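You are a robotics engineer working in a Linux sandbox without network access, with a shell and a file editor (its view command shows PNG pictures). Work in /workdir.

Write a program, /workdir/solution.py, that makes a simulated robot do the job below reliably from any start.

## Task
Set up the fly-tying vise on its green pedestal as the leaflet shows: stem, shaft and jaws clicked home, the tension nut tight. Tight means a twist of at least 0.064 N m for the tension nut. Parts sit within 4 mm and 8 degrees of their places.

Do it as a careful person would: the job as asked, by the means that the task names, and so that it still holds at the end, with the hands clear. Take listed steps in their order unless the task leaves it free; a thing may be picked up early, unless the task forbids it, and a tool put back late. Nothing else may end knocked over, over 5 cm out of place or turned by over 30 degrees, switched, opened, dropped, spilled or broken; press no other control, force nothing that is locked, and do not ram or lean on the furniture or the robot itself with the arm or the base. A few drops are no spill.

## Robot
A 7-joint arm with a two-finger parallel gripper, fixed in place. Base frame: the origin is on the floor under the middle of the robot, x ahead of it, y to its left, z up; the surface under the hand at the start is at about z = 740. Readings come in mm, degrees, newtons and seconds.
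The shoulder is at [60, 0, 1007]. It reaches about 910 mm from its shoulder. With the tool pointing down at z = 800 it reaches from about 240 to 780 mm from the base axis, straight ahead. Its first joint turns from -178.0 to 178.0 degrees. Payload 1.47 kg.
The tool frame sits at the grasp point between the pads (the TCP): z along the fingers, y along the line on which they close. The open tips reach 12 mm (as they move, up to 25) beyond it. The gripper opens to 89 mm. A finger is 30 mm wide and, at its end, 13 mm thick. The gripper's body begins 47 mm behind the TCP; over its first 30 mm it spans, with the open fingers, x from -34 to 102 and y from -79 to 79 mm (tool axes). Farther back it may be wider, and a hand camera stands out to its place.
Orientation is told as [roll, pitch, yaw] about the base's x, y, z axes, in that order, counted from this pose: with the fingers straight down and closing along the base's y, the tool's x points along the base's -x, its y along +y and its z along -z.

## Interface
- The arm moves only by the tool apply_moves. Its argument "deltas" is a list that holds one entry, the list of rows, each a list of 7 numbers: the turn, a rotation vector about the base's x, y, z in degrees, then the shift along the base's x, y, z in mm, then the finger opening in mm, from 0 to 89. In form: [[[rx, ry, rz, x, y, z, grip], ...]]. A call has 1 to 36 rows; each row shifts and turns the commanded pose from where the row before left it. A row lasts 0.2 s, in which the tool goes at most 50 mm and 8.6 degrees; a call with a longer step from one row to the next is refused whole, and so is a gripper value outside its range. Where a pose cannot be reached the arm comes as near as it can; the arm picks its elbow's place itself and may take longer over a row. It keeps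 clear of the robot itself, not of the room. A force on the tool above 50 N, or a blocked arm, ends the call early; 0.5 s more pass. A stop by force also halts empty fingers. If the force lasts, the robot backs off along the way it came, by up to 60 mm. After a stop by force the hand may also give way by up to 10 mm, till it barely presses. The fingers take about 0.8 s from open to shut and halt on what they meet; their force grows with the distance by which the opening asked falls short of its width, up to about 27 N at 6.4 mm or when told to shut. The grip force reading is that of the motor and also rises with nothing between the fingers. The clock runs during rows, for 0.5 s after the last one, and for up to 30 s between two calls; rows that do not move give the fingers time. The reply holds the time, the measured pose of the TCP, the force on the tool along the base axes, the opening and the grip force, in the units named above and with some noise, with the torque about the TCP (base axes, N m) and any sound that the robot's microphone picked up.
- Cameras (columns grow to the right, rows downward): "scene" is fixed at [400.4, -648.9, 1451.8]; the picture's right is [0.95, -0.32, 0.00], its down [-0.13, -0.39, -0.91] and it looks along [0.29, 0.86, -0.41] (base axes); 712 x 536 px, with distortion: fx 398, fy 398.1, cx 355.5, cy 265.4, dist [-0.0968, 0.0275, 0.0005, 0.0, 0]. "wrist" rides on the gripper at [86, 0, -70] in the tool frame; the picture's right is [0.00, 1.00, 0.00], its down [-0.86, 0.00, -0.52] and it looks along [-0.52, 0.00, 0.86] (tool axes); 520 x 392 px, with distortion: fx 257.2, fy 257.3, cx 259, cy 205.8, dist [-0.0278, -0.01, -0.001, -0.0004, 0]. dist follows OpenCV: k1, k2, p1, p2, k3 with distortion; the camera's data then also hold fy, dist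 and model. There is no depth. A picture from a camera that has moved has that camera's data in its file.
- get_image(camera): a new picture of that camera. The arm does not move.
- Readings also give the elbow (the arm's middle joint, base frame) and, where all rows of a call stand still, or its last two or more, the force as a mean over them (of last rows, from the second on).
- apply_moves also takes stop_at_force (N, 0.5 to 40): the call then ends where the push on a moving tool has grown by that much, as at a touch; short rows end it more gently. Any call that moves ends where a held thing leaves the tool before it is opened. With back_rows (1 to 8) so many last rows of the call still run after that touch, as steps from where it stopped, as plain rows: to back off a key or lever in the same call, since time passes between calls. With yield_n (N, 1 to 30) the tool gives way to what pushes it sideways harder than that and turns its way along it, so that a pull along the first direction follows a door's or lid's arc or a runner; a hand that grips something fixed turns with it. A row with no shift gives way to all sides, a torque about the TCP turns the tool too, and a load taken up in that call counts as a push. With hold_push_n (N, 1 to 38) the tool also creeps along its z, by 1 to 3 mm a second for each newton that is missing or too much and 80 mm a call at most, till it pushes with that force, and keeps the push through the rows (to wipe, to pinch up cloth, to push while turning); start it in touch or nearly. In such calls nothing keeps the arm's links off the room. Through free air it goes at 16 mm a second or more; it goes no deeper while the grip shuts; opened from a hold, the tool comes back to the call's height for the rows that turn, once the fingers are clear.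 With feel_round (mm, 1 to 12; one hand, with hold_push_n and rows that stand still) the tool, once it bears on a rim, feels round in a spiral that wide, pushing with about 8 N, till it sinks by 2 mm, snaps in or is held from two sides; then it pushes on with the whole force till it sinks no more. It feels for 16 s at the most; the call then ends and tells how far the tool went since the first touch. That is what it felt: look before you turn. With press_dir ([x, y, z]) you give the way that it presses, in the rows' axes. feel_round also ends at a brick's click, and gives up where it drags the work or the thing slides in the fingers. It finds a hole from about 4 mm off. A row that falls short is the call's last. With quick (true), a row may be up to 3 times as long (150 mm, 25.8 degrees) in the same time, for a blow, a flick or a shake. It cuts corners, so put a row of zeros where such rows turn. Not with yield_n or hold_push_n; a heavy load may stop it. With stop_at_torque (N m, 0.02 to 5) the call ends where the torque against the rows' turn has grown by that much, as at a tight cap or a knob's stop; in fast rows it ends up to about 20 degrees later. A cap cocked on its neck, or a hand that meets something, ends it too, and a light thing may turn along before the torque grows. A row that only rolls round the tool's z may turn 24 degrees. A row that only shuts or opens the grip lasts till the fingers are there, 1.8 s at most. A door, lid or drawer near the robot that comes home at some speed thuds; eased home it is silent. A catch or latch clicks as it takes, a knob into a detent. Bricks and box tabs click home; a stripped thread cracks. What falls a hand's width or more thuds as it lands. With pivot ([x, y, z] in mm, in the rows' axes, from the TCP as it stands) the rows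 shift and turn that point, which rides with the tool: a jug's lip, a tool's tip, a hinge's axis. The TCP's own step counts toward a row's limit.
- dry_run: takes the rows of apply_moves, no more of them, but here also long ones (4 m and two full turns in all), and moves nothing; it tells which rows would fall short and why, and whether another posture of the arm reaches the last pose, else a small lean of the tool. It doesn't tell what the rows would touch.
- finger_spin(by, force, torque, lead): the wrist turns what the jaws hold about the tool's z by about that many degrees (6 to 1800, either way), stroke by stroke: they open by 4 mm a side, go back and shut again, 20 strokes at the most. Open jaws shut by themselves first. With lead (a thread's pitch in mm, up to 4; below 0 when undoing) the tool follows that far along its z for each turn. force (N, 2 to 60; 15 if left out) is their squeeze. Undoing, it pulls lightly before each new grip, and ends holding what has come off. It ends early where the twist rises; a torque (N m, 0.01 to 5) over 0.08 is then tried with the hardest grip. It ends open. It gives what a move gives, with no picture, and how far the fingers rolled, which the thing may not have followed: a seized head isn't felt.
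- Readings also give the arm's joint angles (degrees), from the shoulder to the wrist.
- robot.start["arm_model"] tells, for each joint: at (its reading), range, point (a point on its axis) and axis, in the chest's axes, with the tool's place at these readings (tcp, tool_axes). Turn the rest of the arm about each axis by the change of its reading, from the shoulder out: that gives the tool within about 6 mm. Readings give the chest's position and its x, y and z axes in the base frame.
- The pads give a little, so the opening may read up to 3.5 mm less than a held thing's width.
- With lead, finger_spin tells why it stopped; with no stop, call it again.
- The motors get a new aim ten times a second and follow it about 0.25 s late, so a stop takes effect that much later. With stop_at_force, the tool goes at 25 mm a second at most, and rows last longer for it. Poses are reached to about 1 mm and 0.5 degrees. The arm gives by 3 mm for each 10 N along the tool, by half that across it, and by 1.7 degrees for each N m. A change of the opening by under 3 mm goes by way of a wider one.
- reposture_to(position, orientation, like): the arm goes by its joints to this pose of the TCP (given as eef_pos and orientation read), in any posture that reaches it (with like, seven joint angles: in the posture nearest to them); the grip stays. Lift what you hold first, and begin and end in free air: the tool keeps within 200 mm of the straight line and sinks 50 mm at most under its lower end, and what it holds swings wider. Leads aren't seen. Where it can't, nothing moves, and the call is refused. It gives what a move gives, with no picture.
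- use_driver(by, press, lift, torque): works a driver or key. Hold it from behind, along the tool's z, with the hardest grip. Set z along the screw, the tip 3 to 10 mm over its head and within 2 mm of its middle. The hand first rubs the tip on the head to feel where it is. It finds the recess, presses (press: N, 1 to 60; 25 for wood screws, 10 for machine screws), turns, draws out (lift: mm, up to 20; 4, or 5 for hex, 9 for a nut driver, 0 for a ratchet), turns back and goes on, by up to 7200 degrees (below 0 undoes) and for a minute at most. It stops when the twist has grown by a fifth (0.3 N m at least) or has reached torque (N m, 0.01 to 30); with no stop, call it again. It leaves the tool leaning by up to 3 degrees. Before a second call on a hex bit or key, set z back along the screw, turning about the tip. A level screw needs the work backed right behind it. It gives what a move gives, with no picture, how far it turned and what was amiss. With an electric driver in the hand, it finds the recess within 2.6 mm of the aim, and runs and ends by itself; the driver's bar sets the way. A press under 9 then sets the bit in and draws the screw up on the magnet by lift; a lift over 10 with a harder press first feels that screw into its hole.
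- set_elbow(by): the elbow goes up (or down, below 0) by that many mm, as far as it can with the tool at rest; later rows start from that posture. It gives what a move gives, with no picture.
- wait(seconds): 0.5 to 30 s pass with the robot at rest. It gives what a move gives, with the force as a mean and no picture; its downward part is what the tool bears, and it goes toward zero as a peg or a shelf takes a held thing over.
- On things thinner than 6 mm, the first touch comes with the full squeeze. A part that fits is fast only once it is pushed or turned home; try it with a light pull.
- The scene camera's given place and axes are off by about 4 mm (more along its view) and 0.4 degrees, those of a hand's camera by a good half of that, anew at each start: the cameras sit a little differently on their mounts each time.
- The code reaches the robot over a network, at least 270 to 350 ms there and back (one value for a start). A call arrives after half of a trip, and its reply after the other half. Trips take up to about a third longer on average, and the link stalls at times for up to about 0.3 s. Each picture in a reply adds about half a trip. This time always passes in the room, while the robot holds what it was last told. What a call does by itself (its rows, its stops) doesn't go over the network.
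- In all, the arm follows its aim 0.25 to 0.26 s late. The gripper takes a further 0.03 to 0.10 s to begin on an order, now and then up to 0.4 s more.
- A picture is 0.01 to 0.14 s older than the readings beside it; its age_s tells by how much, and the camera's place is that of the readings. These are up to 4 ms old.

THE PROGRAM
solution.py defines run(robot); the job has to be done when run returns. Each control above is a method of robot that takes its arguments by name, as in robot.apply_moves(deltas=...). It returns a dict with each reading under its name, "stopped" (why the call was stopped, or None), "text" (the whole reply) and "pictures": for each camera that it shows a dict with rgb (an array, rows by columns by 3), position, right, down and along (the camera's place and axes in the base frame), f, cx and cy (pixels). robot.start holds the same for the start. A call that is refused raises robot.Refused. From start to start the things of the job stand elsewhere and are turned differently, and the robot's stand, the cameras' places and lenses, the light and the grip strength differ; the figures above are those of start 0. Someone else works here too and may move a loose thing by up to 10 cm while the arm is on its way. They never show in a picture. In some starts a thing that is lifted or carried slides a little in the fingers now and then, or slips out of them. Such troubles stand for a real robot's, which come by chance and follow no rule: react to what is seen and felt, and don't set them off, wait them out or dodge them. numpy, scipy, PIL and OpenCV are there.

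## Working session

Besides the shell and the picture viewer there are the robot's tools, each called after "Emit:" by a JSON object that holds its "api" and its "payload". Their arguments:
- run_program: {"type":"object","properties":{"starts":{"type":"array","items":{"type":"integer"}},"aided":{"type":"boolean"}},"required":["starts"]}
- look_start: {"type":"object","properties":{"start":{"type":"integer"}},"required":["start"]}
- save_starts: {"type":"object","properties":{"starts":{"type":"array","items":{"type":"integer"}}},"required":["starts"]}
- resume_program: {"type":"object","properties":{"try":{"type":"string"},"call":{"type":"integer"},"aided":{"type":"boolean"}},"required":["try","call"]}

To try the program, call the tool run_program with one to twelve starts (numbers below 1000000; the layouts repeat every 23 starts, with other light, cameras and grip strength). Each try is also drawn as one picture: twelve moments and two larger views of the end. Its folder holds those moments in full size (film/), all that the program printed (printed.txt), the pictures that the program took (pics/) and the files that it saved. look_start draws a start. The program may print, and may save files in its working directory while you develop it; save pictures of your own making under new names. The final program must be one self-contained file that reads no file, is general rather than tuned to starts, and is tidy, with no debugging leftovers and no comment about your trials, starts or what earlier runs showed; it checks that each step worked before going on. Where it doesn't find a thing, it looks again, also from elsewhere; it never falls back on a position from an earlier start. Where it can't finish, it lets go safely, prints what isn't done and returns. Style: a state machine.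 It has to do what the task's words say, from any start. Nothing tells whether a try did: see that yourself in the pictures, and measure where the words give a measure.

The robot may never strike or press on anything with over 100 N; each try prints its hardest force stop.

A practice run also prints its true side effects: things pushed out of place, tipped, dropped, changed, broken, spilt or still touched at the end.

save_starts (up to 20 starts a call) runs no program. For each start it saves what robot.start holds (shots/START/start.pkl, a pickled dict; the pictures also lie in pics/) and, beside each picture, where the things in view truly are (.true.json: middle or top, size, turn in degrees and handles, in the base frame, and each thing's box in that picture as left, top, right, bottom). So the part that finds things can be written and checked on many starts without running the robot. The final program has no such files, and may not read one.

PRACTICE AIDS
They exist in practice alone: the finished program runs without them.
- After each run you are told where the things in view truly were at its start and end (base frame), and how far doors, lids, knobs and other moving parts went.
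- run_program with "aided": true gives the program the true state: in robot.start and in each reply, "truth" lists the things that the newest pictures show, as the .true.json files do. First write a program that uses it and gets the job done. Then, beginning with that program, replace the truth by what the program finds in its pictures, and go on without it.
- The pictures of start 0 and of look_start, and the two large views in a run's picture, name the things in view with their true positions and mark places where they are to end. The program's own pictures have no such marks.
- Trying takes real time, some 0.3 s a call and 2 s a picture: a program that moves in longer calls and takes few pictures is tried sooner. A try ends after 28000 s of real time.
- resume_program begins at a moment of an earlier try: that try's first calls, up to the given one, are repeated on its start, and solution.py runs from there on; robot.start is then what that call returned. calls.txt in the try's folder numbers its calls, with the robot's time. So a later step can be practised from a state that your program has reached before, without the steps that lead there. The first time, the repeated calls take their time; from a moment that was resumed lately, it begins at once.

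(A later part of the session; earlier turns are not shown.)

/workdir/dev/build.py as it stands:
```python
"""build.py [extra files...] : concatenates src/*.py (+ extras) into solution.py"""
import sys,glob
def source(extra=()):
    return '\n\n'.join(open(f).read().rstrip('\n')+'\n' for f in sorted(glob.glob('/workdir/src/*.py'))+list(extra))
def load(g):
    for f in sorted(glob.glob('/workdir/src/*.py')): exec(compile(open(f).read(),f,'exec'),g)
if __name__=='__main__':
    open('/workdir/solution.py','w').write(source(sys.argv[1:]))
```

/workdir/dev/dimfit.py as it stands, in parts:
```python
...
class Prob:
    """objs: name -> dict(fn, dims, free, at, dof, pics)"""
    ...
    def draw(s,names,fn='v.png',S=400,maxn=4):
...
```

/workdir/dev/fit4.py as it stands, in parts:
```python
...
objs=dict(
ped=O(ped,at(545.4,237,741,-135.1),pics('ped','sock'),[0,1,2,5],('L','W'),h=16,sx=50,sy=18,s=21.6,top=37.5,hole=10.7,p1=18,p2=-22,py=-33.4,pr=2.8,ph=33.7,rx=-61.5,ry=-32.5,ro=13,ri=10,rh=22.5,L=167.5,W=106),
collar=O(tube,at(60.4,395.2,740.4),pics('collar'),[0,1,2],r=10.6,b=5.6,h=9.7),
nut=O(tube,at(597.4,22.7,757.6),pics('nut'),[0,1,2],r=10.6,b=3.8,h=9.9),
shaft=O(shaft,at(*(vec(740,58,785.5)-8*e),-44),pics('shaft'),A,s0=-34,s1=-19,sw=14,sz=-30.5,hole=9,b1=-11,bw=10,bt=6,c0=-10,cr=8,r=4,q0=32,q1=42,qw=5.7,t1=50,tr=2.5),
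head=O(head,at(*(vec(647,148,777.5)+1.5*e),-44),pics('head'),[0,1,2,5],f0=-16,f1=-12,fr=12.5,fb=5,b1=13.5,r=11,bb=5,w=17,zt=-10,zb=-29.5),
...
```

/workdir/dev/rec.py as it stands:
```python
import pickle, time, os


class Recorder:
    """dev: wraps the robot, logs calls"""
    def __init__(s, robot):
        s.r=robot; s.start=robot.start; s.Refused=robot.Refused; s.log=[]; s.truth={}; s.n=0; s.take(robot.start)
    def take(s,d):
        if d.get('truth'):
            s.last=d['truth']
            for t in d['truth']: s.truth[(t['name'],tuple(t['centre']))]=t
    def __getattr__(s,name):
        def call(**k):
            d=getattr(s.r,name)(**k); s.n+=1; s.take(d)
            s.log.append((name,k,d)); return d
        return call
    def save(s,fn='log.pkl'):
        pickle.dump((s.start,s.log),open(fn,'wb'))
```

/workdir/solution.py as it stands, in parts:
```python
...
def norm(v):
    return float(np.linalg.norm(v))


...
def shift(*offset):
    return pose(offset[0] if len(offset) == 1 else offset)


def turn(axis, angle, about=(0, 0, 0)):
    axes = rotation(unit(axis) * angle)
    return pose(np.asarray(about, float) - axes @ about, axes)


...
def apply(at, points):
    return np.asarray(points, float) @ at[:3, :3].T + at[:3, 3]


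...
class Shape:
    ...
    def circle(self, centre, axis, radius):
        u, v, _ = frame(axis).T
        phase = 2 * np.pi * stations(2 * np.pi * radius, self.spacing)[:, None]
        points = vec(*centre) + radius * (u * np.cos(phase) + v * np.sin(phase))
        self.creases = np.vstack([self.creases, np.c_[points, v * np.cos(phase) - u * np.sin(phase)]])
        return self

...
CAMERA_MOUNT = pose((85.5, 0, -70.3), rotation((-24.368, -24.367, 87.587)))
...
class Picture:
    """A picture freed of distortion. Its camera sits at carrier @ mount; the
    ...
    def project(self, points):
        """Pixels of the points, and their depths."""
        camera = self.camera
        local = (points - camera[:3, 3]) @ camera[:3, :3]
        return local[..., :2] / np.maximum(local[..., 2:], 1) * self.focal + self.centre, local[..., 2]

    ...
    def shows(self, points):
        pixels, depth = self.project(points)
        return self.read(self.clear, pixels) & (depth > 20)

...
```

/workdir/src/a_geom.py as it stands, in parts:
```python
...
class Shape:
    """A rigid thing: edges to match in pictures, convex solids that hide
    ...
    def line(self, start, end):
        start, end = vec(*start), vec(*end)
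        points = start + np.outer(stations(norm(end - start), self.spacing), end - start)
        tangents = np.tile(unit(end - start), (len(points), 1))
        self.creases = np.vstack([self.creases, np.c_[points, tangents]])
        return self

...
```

Emit:
{"api": "run_program", "payload": {"starts": [0,1,2,3,4,5,6,7,8,9,10,11], "aided": true}}

```text
start 0: the program ran to its end; ended at 34 s after 30 calls; force stops 0; side effects: none; picture: runs/014_start0/film.png
truly, at the start (base frame, mm): vise pedestal middle [276.0, 355.0, 759.0], turned -133.0 degrees; thread spool middle [294.0, 720.0, 754.0], turned 2.0 degrees; thread spool middle [40.0, 641.0, 762.0], turned -149.0 degrees; stacker cup middle [620.0, 366.0, 756.0], turned -18.0 degrees; stacker funnel middle [538.0, 3.0, 766.0], turned -96.0 degrees; stop collar middle [342.0, 593.0, 745.0], turned 34.0 degrees; bobbin cradle middle [471.0, 379.0, 784.0], turned -29.0 degrees; spacer sleeve middle [-76.0, 592.0, 747.0], turned 43.0 degrees; sight plate arm middle [137.0, 473.0, 759.0], turned 105.0 degrees; sight plate middle [172.0, 685.0, 779.0], turned -42.0 degrees; vise head middle [578.0, 254.0, 769.0], turned -137.0 degrees; friction washer middle [570.0, 426.0, 742.0], turned 97.0 degrees; crank handle middle [363.0, 230.0, 746.0], turned 40.0 degrees; vise stem middle [109.0, 728.0, 824.0], turned -42.0 degrees; rotary shaft middle [667.0, 160.0, 770.0], turned -137.0 degrees; tension nut middle [522.0, 132.0, 761.0], turned -47.0 degrees
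truly, at the end (base frame, mm): vise pedestal middle [276.0, 355.0, 759.0], turned -133.0 degrees; thread spool middle [294.0, 720.0, 754.0], turned 2.0 degrees; thread spool middle [40.0, 641.0, 762.0], turned -149.0 degrees; stacker cup middle [620.0, 366.0, 756.0], turned -18.0 degrees; stacker funnel middle [538.0, 3.0, 766.0], turned -96.0 degrees; stop collar middle [342.0, 593.0, 745.0], turned 34.0 degrees; bobbin cradle middle [471.0, 379.0, 784.0], turned -29.0 degrees; spacer sleeve middle [-76.0, 592.0, 747.0], turned 43.0 degrees; sight plate arm middle [137.0, 473.0, 759.0], turned 105.0 degrees; sight plate middle [172.0, 685.0, 779.0], turned -42.0 degrees; vise head middle [578.0, 254.0, 769.0], turned -137.0 degrees; friction washer middle [570.0, 426.0, 742.0], turned 97.0 degrees; crank handle middle [363.0, 230.0, 746.0], turned 40.0 degrees; vise stem middle [109.0, 728.0, 824.0], turned -42.0 degrees; rotary shaft middle [667.0, 160.0, 770.0], turned -137.0 degrees; tension nut middle [522.0, 132.0, 761.0], turned -47.0 degrees

start 1: the program ran to its end; ended at 35 s after 30 calls; force stops 0; side effects: none; picture: runs/014_start1/film.png
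truly, at the start (base frame, mm): vise pedestal middle [545.0, 237.0, 759.0], turned -135.0 degrees; thread spool middle [175.0, 629.0, 754.0], turned -150.0 degrees; thread spool middle [109.0, 578.0, 754.0], turned -67.0 degrees; stacker cup middle [696.0, 139.0, 764.0], turned 168.0 degrees; stacker funnel middle [463.0, 118.0, 758.0], turned 6.0 degrees; stop collar middle [60.0, 395.0, 745.0], turned -35.0 degrees; bobbin cradle middle [341.0, 209.0, 784.0], turned -32.0 degrees; spacer sleeve middle [382.0, 302.0, 748.0], turned 158.0 degrees; sight plate arm middle [401.0, 468.0, 756.0], turned -174.0 degrees; sight plate middle [303.0, 535.0, 779.0], turned -46.0 degrees; vise head middle [647.0, 148.0, 769.0], turned -134.0 degrees; friction washer middle [687.0, -1.0, 750.0], turned 45.0 degrees; crank handle middle [632.0, -114.0, 752.0], turned 85.0 degrees; vise stem middle [243.0, 582.0, 824.0], turned -46.0 degrees; rotary shaft middle [740.0, 58.0, 770.0], turned -134.0 degrees; tension nut middle [597.0, 22.0, 761.0], turned -44.0 degrees
truly, at the end (base frame, mm): vise pedestal middle [545.0, 237.0, 759.0], turned -135.0 degrees; thread spool middle [175.0, 629.0, 754.0], turned -150.0 degrees; thread spool middle [109.0, 578.0, 754.0], turned -67.0 degrees; stacker cup middle [696.0, 139.0, 764.0], turned 168.0 degrees; stacker funnel middle [463.0, 118.0, 758.0], turned 6.0 degrees; stop collar middle [60.0, 395.0, 745.0], turned -35.0 degrees; bobbin cradle middle [341.0, 209.0, 784.0], turned -32.0 degrees; spacer sleeve middle [382.0, 302.0, 748.0], turned 158.0 degrees; sight plate arm middle [401.0, 468.0, 756.0], turned -174.0 degrees; sight plate middle [303.0, 535.0, 779.0], turned -46.0 degrees; vise head middle [647.0, 148.0, 769.0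], turned -134.0 degrees; friction washer middle [687.0, -1.0, 750.0], turned 45.0 degrees; crank handle middle [632.0, -114.0, 752.0], turned 85.0 degrees; vise stem middle [243.0, 582.0, 824.0], turned -46.0 degrees; rotary shaft middle [740.0, 58.0, 770.0], turned -134.0 degrees; tension nut middle [597.0, 22.0, 761.0], turned -44.0 degrees

start 2: the program ran to its end; ended at 35 s after 30 calls; force stops 0; side effects: none; picture: runs/014_start2/film.png
truly, at the start (base frame, mm): vise pedestal middle [512.0, -35.0, 759.0], turned -6.0 degrees; thread spool middle [289.0, 455.0, 754.0], turned -110.0 degrees; thread spool middle [263.0, 116.0, 754.0], turned 118.0 degrees; stacker cup middle [468.0, 82.0, 756.0], turned 149.0 degrees; stacker funnel middle [312.0, -118.0, 758.0], turned 23.0 degrees; stop collar middle [598.0, 186.0, 745.0], turned -120.0 degrees; bobbin cradle middle [360.0, 259.0, 792.0], turned -90.0 degrees; spacer sleeve middle [560.0, 111.0, 748.0], turned 55.0 degrees; sight plate arm middle [322.0, 5.0, 751.0], turned 168.0 degrees; sight plate middle [500.0, 304.0, 779.0], turned -90.0 degrees; vise head middle [524.0, -246.0, 769.0], turned 168.0 degrees; friction washer middle [452.0, -328.0, 750.0], turned -66.0 degrees; crank handle middle [298.0, -375.0, 754.0], turned -168.0 degrees; vise stem middle [490.0, 379.0, 824.0], turned -90.0 degrees; rotary shaft middle [498.0, -372.0, 770.0], turned 168.0 degrees; tension nut middle [391.0, -270.0, 761.0], turned -102.0 degrees
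truly, at the end (base frame, mm): vise pedestal middle [512.0, -35.0, 759.0], turned -6.0 degrees; thread spool middle [289.0, 455.0, 754.0], turned -110.0 degrees; thread spool middle [263.0, 116.0, 754.0], turned 118.0 degrees; stacker cup middle [468.0, 82.0, 756.0], turned 149.0 degrees; stacker funnel middle [312.0, -118.0, 758.0], turned 23.0 degrees; stop collar middle [598.0, 186.0, 745.0], turned -120.0 degrees; bobbin cradle middle [360.0, 259.0, 792.0], turned -90.0 degrees; spacer sleeve middle [560.0, 111.0, 748.0], turned 55.0 degrees; sight plate arm middle [322.0, 5.0, 751.0], turned 168.0 degrees; sight plate middle [500.0, 304.0, 779.0], turned -90.0 degrees; vise head middle [524.0, -246.0, 769.0], turned 168.0 degrees; friction washer middle [452.0, -328.0, 750.0], turned -66.0 degrees; crank handle middle [298.0, -375.0, 754.0], turned -168.0 degrees; vise stem middle [490.0, 379.0, 824.0], turned -90.0 degrees; rotary shaft middle [498.0, -372.0, 770.0], turned 168.0 degrees; tension nut middle [391.0, -270.0, 761.0], turned -102.0 degrees

start 3: the program ran to its end; ended at 33 s after 30 calls; force stops 0; side effects: none; picture: runs/014_start3/film.png
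truly, at the start (base frame, mm): vise pedestal middle [484.0, 348.0, 759.0], turned -115.0 degrees; thread spool middle [85.0, 608.0, 754.0], turned 56.0 degrees; thread spool middle [345.0, 498.0, 762.0], turned 65.0 degrees; stacker cup middle [469.0, 131.0, 756.0], turned -133.0 degrees; stacker funnel middle [435.0, 170.0, 758.0], turned -108.0 degrees; stop collar middle [150.0, 707.0, 745.0], turned 122.0 degrees; bobbin cradle middle [349.0, 236.0, 784.0], turned 98.0 degrees; spacer sleeve middle [221.0, 602.0, 756.0], turned -40.0 degrees; sight plate arm middle [46.0, 431.0, 751.0], turned -44.0 degrees; sight plate middle [307.0, 609.0, 779.0], turned -50.0 degrees; vise head middle [666.0, 199.0, 769.0], turned -139.0 degrees; friction washer middle [696.0, -51.0, 750.0], turned 148.0 degrees; crank handle middle [750.0, 197.0, 750.0], turned 103.0 degrees; vise stem middle [251.0, 660.0, 824.0], turned -50.0 degrees; rotary shaft middle [751.0, 102.0, 770.0], turned -139.0 degrees; tension nut middle [606.0, 79.0, 761.0], turned -49.0 degrees
truly, at the end (base frame, mm): vise pedestal middle [484.0, 348.0, 759.0], turned -115.0 degrees; thread spool middle [85.0, 608.0, 754.0], turned 56.0 degrees; thread spool middle [345.0, 498.0, 762.0], turned 65.0 degrees; stacker cup middle [469.0, 131.0, 756.0], turned -133.0 degrees; stacker funnel middle [435.0, 170.0, 758.0], turned -108.0 degrees; stop collar middle [150.0, 707.0, 745.0], turned 122.0 degrees; bobbin cradle middle [349.0, 236.0, 784.0], turned 98.0 degrees; spacer sleeve middle [221.0, 602.0, 756.0], turned -40.0 degrees; sight plate arm middle [46.0, 431.0, 751.0], turned -44.0 degrees; sight plate middle [307.0, 609.0, 779.0], turned -50.0 degrees; vise head middle [666.0, 199.0, 769.0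], turned -139.0 degrees; friction washer middle [696.0, -51.0, 750.0], turned 148.0 degrees; crank handle middle [750.0, 197.0, 750.0], turned 103.0 degrees; vise stem middle [251.0, 660.0, 824.0], turned -50.0 degrees; rotary shaft middle [751.0, 102.0, 770.0], turned -139.0 degrees; tension nut middle [606.0, 79.0, 761.0], turned -49.0 degrees

start 4: the program ran to its end; ended at 36 s after 30 calls; force stops 0; side effects: none; picture: runs/014_start4/film.png
truly, at the start (base frame, mm): vise pedestal middle [533.0, 262.0, 759.0], turned 63.0 degrees; thread spool middle [101.0, 613.0, 754.0], turned -55.0 degrees; thread spool middle [388.0, 296.0, 754.0], turned -91.0 degrees; stacker cup middle [556.0, -10.0, 756.0], turned 65.0 degrees; stacker funnel middle [703.0, 333.0, 758.0], turned -62.0 degrees; stop collar middle [186.0, 661.0, 745.0], turned 141.0 degrees; bobbin cradle middle [618.0, 428.0, 784.0], turned 143.0 degrees; spacer sleeve middle [308.0, 506.0, 756.0], turned -55.0 degrees; sight plate arm middle [446.0, 424.0, 751.0], turned -108.0 degrees; sight plate middle [354.0, 608.0, 779.0], turned -45.0 degrees; vise head middle [712.0, 187.0, 769.0], turned -129.0 degrees; friction washer middle [772.0, 166.0, 750.0], turned -8.0 degrees; crank handle middle [492.0, 100.0, 746.0], turned 65.0 degrees; vise stem middle [294.0, 654.0, 824.0], turned -45.0 degrees; rotary shaft middle [813.0, 106.0, 770.0], turned -129.0 degrees; tension nut middle [674.0, 57.0, 761.0], turned -39.0 degrees
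truly, at the end (base frame, mm): vise pedestal middle [533.0, 262.0, 759.0], turned 63.0 degrees; thread spool middle [101.0, 613.0, 754.0], turned -55.0 degrees; thread spool middle [388.0, 296.0, 754.0], turned -91.0 degrees; stacker cup middle [556.0, -10.0, 756.0], turned 65.0 degrees; stacker funnel middle [703.0, 333.0, 758.0], turned -62.0 degrees; stop collar middle [186.0, 661.0, 745.0], turned 141.0 degrees; bobbin cradle middle [618.0, 428.0, 784.0], turned 143.0 degrees; spacer sleeve middle [308.0, 506.0, 756.0], turned -55.0 degrees; sight plate arm middle [446.0, 424.0, 751.0], turned -108.0 degrees; sight plate middle [354.0, 608.0, 779.0], turned -45.0 degrees; vise head middle [712.0, 187.0, 769.0], turned -129.0 degrees; friction washer middle [772.0, 166.0, 750.0], turned -8.0 degrees; crank handle middle [492.0, 100.0, 746.0], turned 65.0 degrees; vise stem middle [294.0, 654.0, 824.0], turned -45.0 degrees; rotary shaft middle [813.0, 106.0, 770.0], turned -129.0 degrees; tension nut middle [674.0, 57.0, 761.0], turned -39.0 degrees

start 5: the program ran to its end; ended at 37 s after 30 calls; force stops 0; side effects: none; picture: runs/014_start5/film.png
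truly, at the start (base frame, mm): vise pedestal middle [485.0, 440.0, 759.0], turned 142.0 degrees; thread spool middle [329.0, 550.0, 762.0], turned -160.0 degrees; thread spool middle [113.0, 601.0, 762.0], turned 84.0 degrees; stacker cup middle [608.0, 67.0, 764.0], turned -69.0 degrees; stacker funnel middle [459.0, 123.0, 758.0], turned -77.0 degrees; stop collar middle [133.0, 467.0, 753.0], turned -106.0 degrees; bobbin cradle middle [354.0, 310.0, 784.0], turned 147.0 degrees; spacer sleeve middle [342.0, 726.0, 748.0], turned -163.0 degrees; sight plate arm middle [43.0, 681.0, 751.0], turned 163.0 degrees; sight plate middle [293.0, 625.0, 779.0], turned -49.0 degrees; vise head middle [683.0, 312.0, 769.0], turned -150.0 degrees; friction washer middle [590.0, 297.0, 750.0], turned 158.0 degrees; crank handle middle [722.0, 106.0, 751.0], turned -153.0 degrees; vise stem middle [236.0, 676.0, 824.0], turned -49.0 degrees; rotary shaft middle [748.0, 201.0, 770.0], turned -150.0 degrees; tension nut middle [601.0, 205.0, 761.0], turned -60.0 degrees
truly, at the end (base frame, mm): vise pedestal middle [485.0, 440.0, 759.0], turned 142.0 degrees; thread spool middle [329.0, 550.0, 762.0], turned -160.0 degrees; thread spool middle [113.0, 601.0, 762.0], turned 84.0 degrees; stacker cup middle [608.0, 67.0, 764.0], turned -69.0 degrees; stacker funnel middle [459.0, 123.0, 758.0], turned -77.0 degrees; stop collar middle [133.0, 467.0, 753.0], turned -106.0 degrees; bobbin cradle middle [354.0, 310.0, 784.0], turned 147.0 degrees; spacer sleeve middle [342.0, 726.0, 748.0], turned -163.0 degrees; sight plate arm middle [43.0, 681.0, 751.0], turned 163.0 degrees; sight plate middle [293.0, 625.0, 779.0], turned -49.0 degrees; vise head middle [683.0, 312.0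, 769.0], turned -150.0 degrees; friction washer middle [590.0, 297.0, 750.0], turned 158.0 degrees; crank handle middle [722.0, 106.0, 751.0], turned -153.0 degrees; vise stem middle [236.0, 676.0, 824.0], turned -49.0 degrees; rotary shaft middle [748.0, 201.0, 770.0], turned -150.0 degrees; tension nut middle [601.0, 205.0, 761.0], turned -60.0 degrees

start 6: the program ran to its end; ended at 34 s after 30 calls; force stops 0; side effects: none; picture: runs/014_start6/film.png
truly, at the start (base frame, mm): vise pedestal middle [502.0, 327.0, 759.0], turned -64.0 degrees; thread spool middle [349.0, 383.0, 754.0], turned -37.0 degrees; thread spool middle [296.0, 329.0, 754.0], turned -89.0 degrees; stacker cup middle [355.0, 203.0, 756.0], turned -13.0 degrees; stacker funnel middle [602.0, 393.0, 758.0], turned 153.0 degrees; stop collar middle [413.0, 244.0, 745.0], turned 23.0 degrees; bobbin cradle middle [255.0, 697.0, 784.0], turned -44.0 degrees; spacer sleeve middle [198.0, 593.0, 756.0], turned -131.0 degrees; sight plate arm middle [400.0, 709.0, 751.0], turned 47.0 degrees; sight plate middle [283.0, 608.0, 779.0], turned -45.0 degrees; vise head middle [616.0, 201.0, 769.0], turned -125.0 degrees; friction washer middle [286.0, 242.0, 742.0], turned -140.0 degrees; crank handle middle [436.0, 153.0, 746.0], turned 103.0 degrees; vise stem middle [223.0, 654.0, 824.0], turned -45.0 degrees; rotary shaft middle [722.0, 126.0, 770.0], turned -125.0 degrees; tension nut middle [585.0, 70.0, 761.0], turned -35.0 degrees
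truly, at the end (base frame, mm): vise pedestal middle [502.0, 327.0, 759.0], turned -64.0 degrees; thread spool middle [349.0, 383.0, 754.0], turned -37.0 degrees; thread spool middle [296.0, 329.0, 754.0], turned -89.0 degrees; stacker cup middle [355.0, 203.0, 756.0], turned -13.0 degrees; stacker funnel middle [602.0, 393.0, 758.0], turned 153.0 degrees; stop collar middle [413.0, 244.0, 745.0], turned 23.0 degrees; bobbin cradle middle [255.0, 697.0, 784.0], turned -44.0 degrees; spacer sleeve middle [198.0, 593.0, 756.0], turned -131.0 degrees; sight plate arm middle [400.0, 709.0, 751.0], turned 47.0 degrees; sight plate middle [283.0, 608.0, 779.0], turned -45.0 degrees; vise head middle [616.0, 201.0, 769.0], turned -125.0 degrees; friction washer middle [286.0, 242.0, 742.0], turned -140.0 degrees; crank handle middle [436.0, 153.0, 746.0], turned 103.0 degrees; vise stem middle [223.0, 654.0, 824.0], turned -45.0 degrees; rotary shaft middle [722.0, 126.0, 770.0], turned -125.0 degrees; tension nut middle [585.0, 70.0, 761.0], turned -35.0 degrees

start 7: the program ran to its end; ended at 36 s after 30 calls; force stops 0; side effects: none; picture: runs/014_start7/film.png
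truly, at the start (base frame, mm): vise pedestal middle [305.0, 267.0, 759.0], turned -139.0 degrees; thread spool middle [58.0, 387.0, 754.0], turned -151.0 degrees; thread spool middle [-6.0, 526.0, 754.0], turned 159.0 degrees; stacker cup middle [736.0, 287.0, 756.0], turned 131.0 degrees; stacker funnel middle [382.0, 149.0, 758.0], turned 180.0 degrees; stop collar middle [155.0, 293.0, 745.0], turned -93.0 degrees; bobbin cradle middle [480.0, 374.0, 784.0], turned 167.0 degrees; spacer sleeve middle [292.0, 635.0, 748.0], turned -69.0 degrees; sight plate arm middle [296.0, 459.0, 759.0], turned -102.0 degrees; sight plate middle [248.0, 573.0, 779.0], turned -45.0 degrees; vise head middle [591.0, 187.0, 769.0], turned -128.0 degrees; friction washer middle [484.0, 22.0, 754.0], turned -150.0 degrees; crank handle middle [478.0, -57.0, 746.0], turned 44.0 degrees; vise stem middle [188.0, 619.0, 824.0], turned -45.0 degrees; rotary shaft middle [694.0, 108.0, 770.0], turned -128.0 degrees; tension nut middle [556.0, 57.0, 761.0], turned -38.0 degrees
truly, at the end (base frame, mm): vise pedestal middle [305.0, 267.0, 759.0], turned -139.0 degrees; thread spool middle [58.0, 387.0, 754.0], turned -151.0 degrees; thread spool middle [-6.0, 526.0, 754.0], turned 159.0 degrees; stacker cup middle [736.0, 287.0, 756.0], turned 131.0 degrees; stacker funnel middle [382.0, 149.0, 758.0], turned 180.0 degrees; stop collar middle [155.0, 293.0, 745.0], turned -93.0 degrees; bobbin cradle middle [480.0, 374.0, 784.0], turned 167.0 degrees; spacer sleeve middle [292.0, 635.0, 748.0], turned -69.0 degrees; sight plate arm middle [296.0, 459.0, 759.0], turned -102.0 degrees; sight plate middle [248.0, 573.0, 779.0], turned -45.0 degrees; vise head middle [591.0, 187.0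, 769.0], turned -128.0 degrees; crank handle middle [478.0, -57.0, 746.0], turned 44.0 degrees; vise stem middle [188.0, 619.0, 824.0], turned -45.0 degrees; rotary shaft middle [694.0, 108.0, 770.0], turned -128.0 degrees; tension nut middle [556.0, 57.0, 761.0], turned -38.0 degrees; vise jaw middle [577.0, 105.0, 768.0], turned -128.0 degrees

start 8: the program ran to its end; ended at 34 s after 30 calls; force stops 0; side effects: none; picture: runs/014_start8/film.png
truly, at the start (base frame, mm): vise pedestal middle [468.0, 351.0, 759.0], turned 75.0 degrees; thread spool middle [59.0, 612.0, 754.0], turned -28.0 degrees; thread spool middle [3.0, 545.0, 754.0], turned -91.0 degrees; stacker cup middle [459.0, 53.0, 764.0], turned 18.0 degrees; stacker funnel middle [620.0, -89.0, 766.0], turned 175.0 degrees; stop collar middle [290.0, 268.0, 745.0], turned -35.0 degrees; bobbin cradle middle [205.0, 420.0, 792.0], turned -33.0 degrees; spacer sleeve middle [248.0, 268.0, 747.0], turned -133.0 degrees; sight plate arm middle [369.0, 507.0, 756.0], turned -117.0 degrees; sight plate middle [245.0, 562.0, 779.0], turned -33.0 degrees; vise head middle [554.0, 171.0, 769.0], turned -127.0 degrees; crank handle middle [667.0, 4.0, 754.0], turned -6.0 degrees; vise stem middle [176.0, 595.0, 824.0], turned -33.0 degrees; rotary shaft middle [657.0, 93.0, 770.0], turned -127.0 degrees; tension nut middle [519.0, 41.0, 761.0], turned -37.0 degrees; vise jaw middle [541.0, 89.0, 768.0], turned -127.0 degrees
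truly, at the end (base frame, mm): vise pedestal middle [468.0, 351.0, 759.0], turned 75.0 degrees; thread spool middle [59.0, 612.0, 754.0], turned -28.0 degrees; thread spool middle [3.0, 545.0, 754.0], turned -91.0 degrees; stacker cup middle [459.0, 53.0, 764.0], turned 18.0 degrees; stacker funnel middle [620.0, -89.0, 766.0], turned 175.0 degrees; stop collar middle [290.0, 268.0, 745.0], turned -35.0 degrees; bobbin cradle middle [205.0, 420.0, 792.0], turned -33.0 degrees; spacer sleeve middle [248.0, 268.0, 747.0], turned -133.0 degrees; sight plate middle [245.0, 562.0, 779.0], turned -33.0 degrees; vise head middle [554.0, 171.0, 769.0], turned -127.0 degrees; friction washer middle [723.0, 223.0, 742.0], turned -85.0 degrees; crank handle middle [667.0, 4.0, 754.0], turned -6.0 degrees; vise stem middle [176.0, 595.0, 824.0], turned -33.0 degrees; rotary shaft middle [657.0, 93.0, 770.0], turned -127.0 degrees; tension nut middle [519.0, 41.0, 761.0], turned -37.0 degrees; vise jaw middle [541.0, 89.0, 768.0], turned -127.0 degrees

start 9: the program ran to its end; ended at 34 s after 30 calls; force stops 0; side effects: none; picture: runs/014_start9/film.png
truly, at the start (base frame, mm): vise pedestal middle [296.0, 375.0, 759.0], turned 153.0 degrees; thread spool middle [202.0, 803.0, 754.0], turned -12.0 degrees; thread spool middle [84.0, 634.0, 762.0], turned -56.0 degrees; stacker cup middle [580.0, 109.0, 764.0], turned 73.0 degrees; stacker funnel middle [659.0, 219.0, 766.0], turned 55.0 degrees; stop collar middle [346.0, 761.0, 745.0], turned -27.0 degrees; bobbin cradle middle [-4.0, 582.0, 789.0], turned -92.0 degrees; spacer sleeve middle [95.0, 546.0, 756.0], turned 160.0 degrees; sight plate arm middle [342.0, 557.0, 751.0], turned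 -53.0 degrees; sight plate middle [212.0, 679.0, 779.0], turned -45.0 degrees; vise head middle [639.0, 326.0, 769.0], turned -141.0 degrees; friction washer middle [455.0, 288.0, 742.0], turned -120.0 degrees; crank handle middle [763.0, 149.0, 750.0], turned -17.0 degrees; vise stem middle [152.0, 725.0, 824.0], turned -45.0 degrees; rotary shaft middle [719.0, 225.0, 770.0], turned -141.0 degrees; tension nut middle [573.0, 208.0, 761.0], turned -51.0 degrees
truly, at the end (base frame, mm): vise pedestal middle [296.0, 375.0, 759.0], turned 153.0 degrees; thread spool middle [202.0, 803.0, 754.0], turned -12.0 degrees; thread spool middle [84.0, 634.0, 762.0], turned -56.0 degrees; stacker cup middle [580.0, 109.0, 764.0], turned 73.0 degrees; stacker funnel middle [659.0, 219.0, 766.0], turned 55.0 degrees; stop collar middle [346.0, 761.0, 745.0], turned -27.0 degrees; bobbin cradle middle [-4.0, 582.0, 789.0], turned -92.0 degrees; spacer sleeve middle [95.0, 546.0, 756.0], turned 160.0 degrees; sight plate arm middle [342.0, 557.0, 751.0], turned -53.0 degrees; sight plate middle [212.0, 679.0, 779.0], turned -45.0 degrees; vise head middle [639.0, 326.0, 769.0], turned -141.0 degrees; friction washer middle [455.0, 288.0, 742.0], turned -120.0 degrees; crank handle middle [763.0, 149.0, 750.0], turned -17.0 degrees; vise stem middle [152.0, 725.0, 824.0], turned -45.0 degrees; rotary shaft middle [719.0, 225.0, 770.0], turned -141.0 degrees; tension nut middle [573.0, 208.0, 761.0], turned -51.0 degrees

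start 10: the program ran to its end; ended at 35 s after 30 calls; force stops 0; side effects: none; picture: runs/014_start10/film.png
truly, at the start (base frame, mm): vise pedestal middle [430.0, -84.0, 759.0], turned 79.0 degrees; thread spool middle [331.0, 391.0, 754.0], turned -94.0 degrees; thread spool middle [483.0, 422.0, 754.0], turned 91.0 degrees; stacker cup middle [307.0, -249.0, 756.0], turned 133.0 degrees; stacker funnel middle [405.0, -412.0, 766.0], turned -83.0 degrees; stop collar middle [302.0, 199.0, 753.0], turned 22.0 degrees; bobbin cradle middle [588.0, -91.0, 784.0], turned 66.0 degrees; spacer sleeve middle [606.0, 122.0, 748.0], turned 173.0 degrees; sight plate arm middle [463.0, 99.0, 756.0], turned 94.0 degrees; sight plate middle [530.0, 230.0, 779.0], turned -90.0 degrees; vise head middle [580.0, -244.0, 769.0], turned -172.0 degrees; friction washer middle [558.0, -343.0, 750.0], turned -32.0 degrees; crank handle middle [294.0, -174.0, 746.0], turned -58.0 degrees; vise stem middle [520.0, 305.0, 824.0], turned -90.0 degrees; rotary shaft middle [598.0, -372.0, 770.0], turned -172.0 degrees; tension nut middle [463.0, -312.0, 761.0], turned -82.0 degrees
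truly, at the end (base frame, mm): vise pedestal middle [430.0, -84.0, 759.0], turned 79.0 degrees; thread spool middle [331.0, 391.0, 754.0], turned -94.0 degrees; thread spool middle [483.0, 422.0, 754.0], turned 91.0 degrees; stacker cup middle [307.0, -249.0, 756.0], turned 133.0 degrees; stacker funnel middle [405.0, -412.0, 766.0], turned -83.0 degrees; stop collar middle [302.0, 199.0, 753.0], turned 22.0 degrees; bobbin cradle middle [588.0, -91.0, 784.0], turned 66.0 degrees; spacer sleeve middle [606.0, 122.0, 748.0], turned 173.0 degrees; sight plate arm middle [463.0, 99.0, 756.0], turned 94.0 degrees; sight plate middle [530.0, 230.0, 779.0], turned -90.0 degrees; vise head middle [580.0, -244.0, 769.0], turned -172.0 degrees; friction washer middle [558.0, -343.0, 750.0], turned -32.0 degrees; crank handle middle [294.0, -174.0, 746.0], turned -58.0 degrees; vise stem middle [520.0, 305.0, 824.0], turned -90.0 degrees; rotary shaft middle [598.0, -372.0, 770.0], turned -172.0 degrees; tension nut middle [463.0, -312.0, 761.0], turned -82.0 degrees

start 11: the program ran to its end; ended at 36 s after 30 calls; force stops 0; side effects: none; picture: runs/014_start11/film.png
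truly, at the start (base frame, mm): vise pedestal middle [385.0, 294.0, 759.0], turned -48.0 degrees; thread spool middle [5.0, 597.0, 754.0], turned -147.0 degrees; thread spool middle [252.0, 251.0, 754.0], turned -29.0 degrees; stacker cup middle [215.0, 301.0, 756.0], turned -94.0 degrees; stacker funnel middle [490.0, 370.0, 758.0], turned 173.0 degrees; stop collar middle [528.0, 424.0, 745.0], turned 135.0 degrees; bobbin cradle middle [139.0, 470.0, 792.0], turned -45.0 degrees; spacer sleeve middle [238.0, 355.0, 748.0], turned 24.0 degrees; sight plate arm middle [363.0, 503.0, 751.0], turned -56.0 degrees; sight plate middle [206.0, 601.0, 779.0], turned -45.0 degrees; vise head middle [565.0, 233.0, 769.0], turned -131.0 degrees; friction washer middle [409.0, 10.0, 742.0], turned -38.0 degrees; crank handle middle [353.0, 154.0, 746.0], turned -77.0 degrees; vise stem middle [145.0, 647.0, 824.0], turned -45.0 degrees; rotary shaft middle [663.0, 149.0, 770.0], turned -131.0 degrees; tension nut middle [522.0, 106.0, 761.0], turned -41.0 degrees
truly, at the end (base frame, mm): vise pedestal middle [385.0, 294.0, 759.0], turned -48.0 degrees; thread spool middle [5.0, 597.0, 754.0], turned -147.0 degrees; thread spool middle [252.0, 251.0, 754.0], turned -29.0 degrees; stacker cup middle [215.0, 301.0, 756.0], turned -94.0 degrees; stacker funnel middle [490.0, 370.0, 758.0], turned 173.0 degrees; stop collar middle [528.0, 424.0, 745.0], turned 135.0 degrees; bobbin cradle middle [139.0, 470.0, 792.0], turned -45.0 degrees; spacer sleeve middle [238.0, 355.0, 748.0], turned 24.0 degrees; sight plate arm middle [363.0, 503.0, 751.0], turned -56.0 degrees; sight plate middle [206.0, 601.0, 779.0], turned -45.0 degrees; vise head middle [565.0, 233.0, 769.0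], turned -131.0 degrees; friction washer middle [409.0, 10.0, 742.0], turned -38.0 degrees; crank handle middle [353.0, 154.0, 746.0], turned -77.0 degrees; vise stem middle [145.0, 647.0, 824.0], turned -45.0 degrees; rotary shaft middle [663.0, 149.0, 770.0], turned -131.0 degrees; tension nut middle [522.0, 106.0, 761.0], turned -41.0 degrees
```

```bash
cd /workdir/dev
cat > sv.py <<'E'
import build; build.load(globals())
import pickle,glob,time
def survey(s):
    out,T,sp=pickle.load(open(sorted(glob.glob(f'/workdir/runs/*_start{s}/survey.pkl'))[-1],'rb'))
    mount=CAMERA_MOUNT.copy()
    return [Picture(a,b,mount,c) for a,b,c in out],T,sp
def find(T,n): return [t for t in T if t['name']==n]
def mosaic(P,at,w,h,s,power=6):
    u,v=np.meshgrid(np.arange(int(w*s))/s-w/2,h/2-np.arange(int(h*s))/s); Xw=apply(at,np.stack([u,v,0*u],-1)); acc=0;W=1e-30
    for p in P:
        uv,d=p.project(Xw); wt=p.shows(Xw)*(300/np.linalg.norm(Xw-p.eye,axis=2))**power
        acc=acc+cv2.remap(p.rgb,uv.astype(np.float32),None,cv2.INTER_CUBIC)*wt[...,None]; W=W+wt
    return (acc/W[...,None]).astype(np.uint8)[:,:,::-1].copy()
E
cat > t_board.py <<'E'
from sv import *
rows=[[],[]]
for s in (2,6,11):
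    P,T,_=survey(s); h=find(T,'vise head')[0]; st=find(T,'vise stem')[0]
    for k,(t,yaw,off) in enumerate(((h,h['yaw']+90,(86,-85)),(st,st['yaw'],(96.4,-94.5)))):
        at=shift(*t['centre'][:2],748)@turn(Z,yaw)@shift(*off,0); im=mosaic(P,at,290,290,1.8,60)
        for g in range(-100,101,50):
            for g2 in range(-100,101,50): cv2.circle(im,(int((g+145)*1.8),int((145-g2)*1.8)),1,(255,0,0),-1)
        rows[k].append(im)
cv2.imwrite('v.png',np.vstack([np.hstack(r) for r in rows]))
E
python t_board.py
```

```text
(no output)
```

View /workdir/dev/v.png

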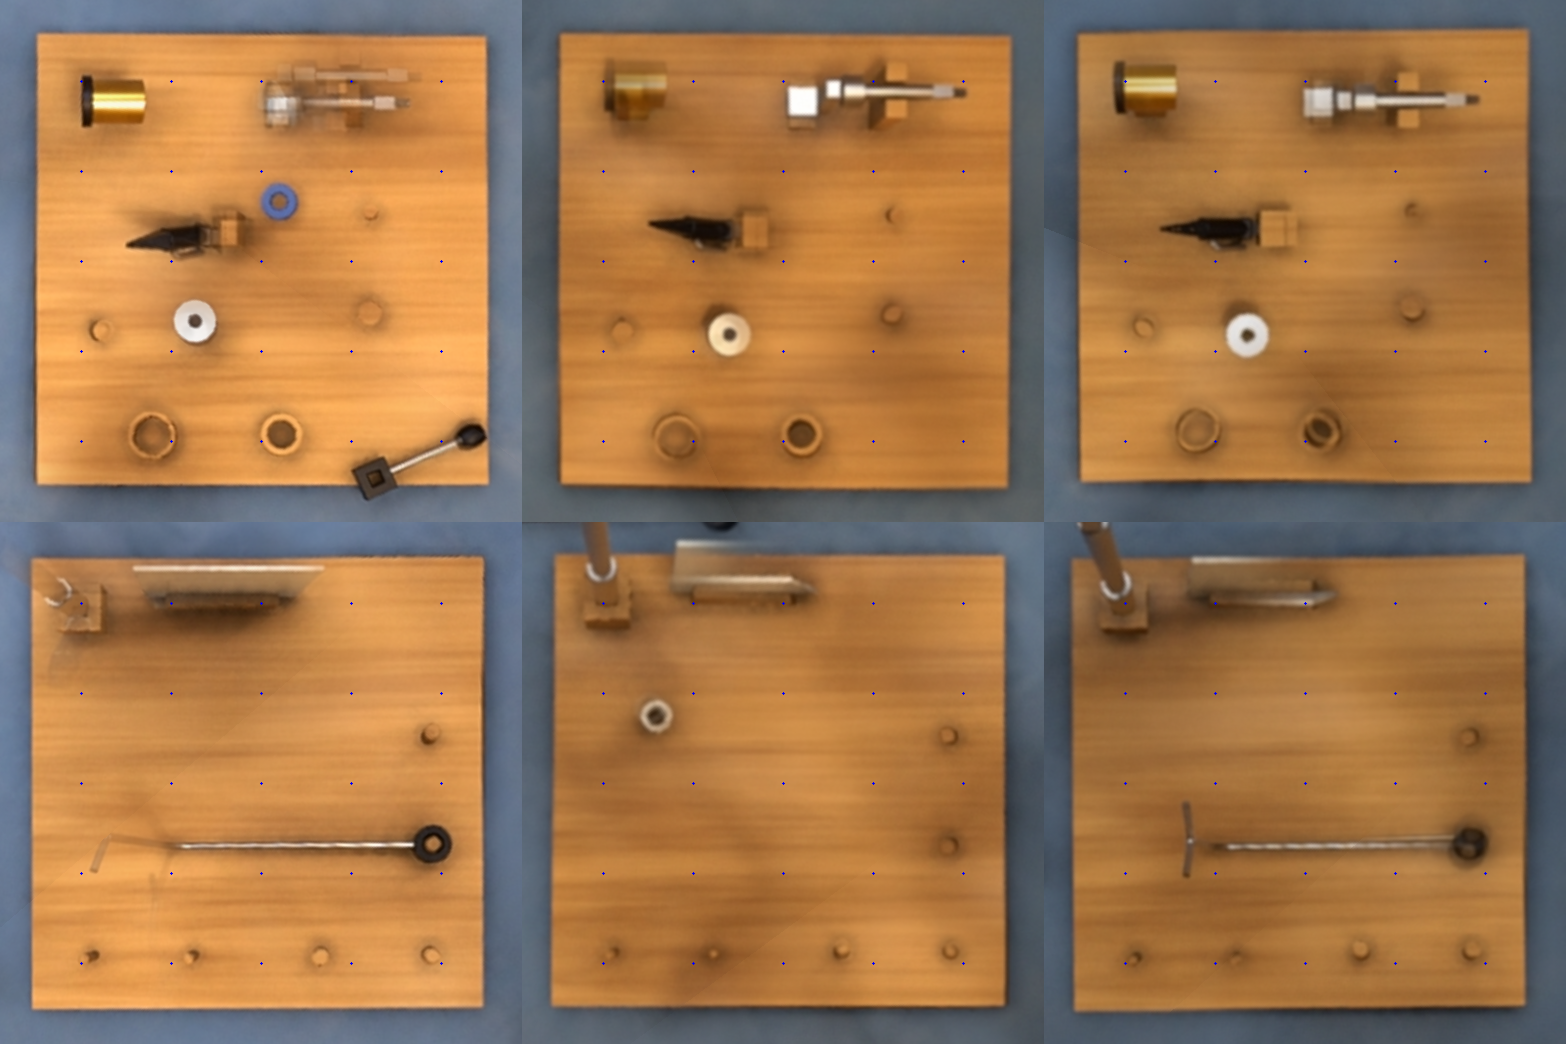

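```bash
cd /workdir/dev
cat > t_jaw.py <<'E'
from fit4 import *
D,cal=pickle.load(open('fit4.pkl','rb'))
for n in('jaw','shaft'): objs[n]['at'],objs[n]['dims']=D[n]; objs[n]['fn0']=objs[n]['fn']
objs['jaw']['fn']=lambda **k:Shape(70).line((-46,0,28),(-46.1,0,28)).line((14,0,-6),(14.1,0,-6)).line((-20,14,0),(-20,14.1,0)).line((-20,-14,0),(-20,-14.1,0))
objs['shaft']['fn']=lambda **k:Shape(70).line((-35,0,-35),(-35.1,0,-35)).line((52,0,0),(52.1,0,0)).line((-20,0,9),(-20,0,9.1))
P=Prob(objs,cal,False); P.draw(['jaw','shaft'],S=390)
print([len(objs[n]['pics']) for n in ('jaw','shaft')]); print(D['jaw'],D['shaft'],D['head'])
E
python t_jaw.py
```

```text
[4, 3]
(array([[ 7.19553024e-01,  6.94201476e-01, -1.81040548e-02,
         6.36916255e+02],
       [-6.94149320e-01,  7.19760939e-01,  1.00454715e-02,
         6.01737699e+01],
       [ 2.00041726e-02,  5.33866794e-03,  9.99785643e-01,
         7.56294163e+02],
       [ 0.00000000e+00,  0.00000000e+00,  0.00000000e+00,
         1.00000000e+00]]), {'s': np.float64(5.861283765877), 'sw': np.float64(10.628656389664409), 'tw': np.float64(10.607779773036999), 'bx': np.float64(-4.07676872465394), 'bz': 0, 'ex': np.float64(-26.425914830690747), 'ez': np.float64(15.162795087648696), 'r': np.float64(5.846973805563379), 'tx': np.float64(-45.751768667804434), 'tz': np.float64(28.444563696396447), 'pw': np.float64(4.456537323793936), 'ph': np.float64(4.24960300155593)}) (array([[ 7.15854300e-01,  6.98249682e-01, -4.84536651e-05,
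         7.34107580e+02],
       [-6.98182810e-01,  7.15784778e-01, -1.38893635e-02,
         6.39157635e+01],
       [-9.66356128e-03,  9.97659013e-03,  9.99903537e-01,
         7.85856802e+02],
       [ 0.00000000e+00,  0.00000000e+00,  0.00000000e+00,
         1.00000000e+00]]), {'s0': np.float64(-33.5306235399381), 's1': np.float64(-18.904900087522808), 'sw': np.float64(14.705961966751177), 'sz': np.float64(-30.407599930783718), 'hole': np.float64(9.0), 'b1': np.float64(-9.788777700120258), 'bw': np.float64(8.033477302304659), 'bt': np.float64(7.374118118203286), 'c0': np.float64(-9.738964941125229), 'cr': np.float64(7.678097526252932), 'r': np.float64(3.860338462146263), 'q0': np.float64(34.27703035320212), 'q1': np.float64(43.35294031905486), 'qw': np.float64(5.606699502428125), 't1': np.float64(49.99932443361269), 'tr': np.float64(2.3190228626608875)}) (array([[ 7.18833894e-01,  6.95181871e-01,  0.00000000e+00,
         6.47650520e+02],
       [-6.95181871e-01,  7.18833894e-01,  0.00000000e+00,
         1.47127466e+02],
       [ 0.00000000e+00,  0.00000000e+00,  1.00000000e+00,
         7.77640498e+02],
       [ 0.00000000e+00,  0.00000000e+00,  0.00000000e+00,
         1.00000000e+00]]), {'f0': np.float64(-15.620585124250502), 'f1': np.float64(-10.959662012073856), 'fr': np.float64(12.78282210962028), 'fb': np.float64(3.49689227904345), 'b1': np.float64(13.666695055861299), 'r': np.float64(10.840990149151853), 'bb': np.float64(5.52737552877281), 'w': np.float64(16.79983382794475), 'zt': np.float64(-9.448919486116388), 'zb': np.float64(-28.52017179060686)})
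```

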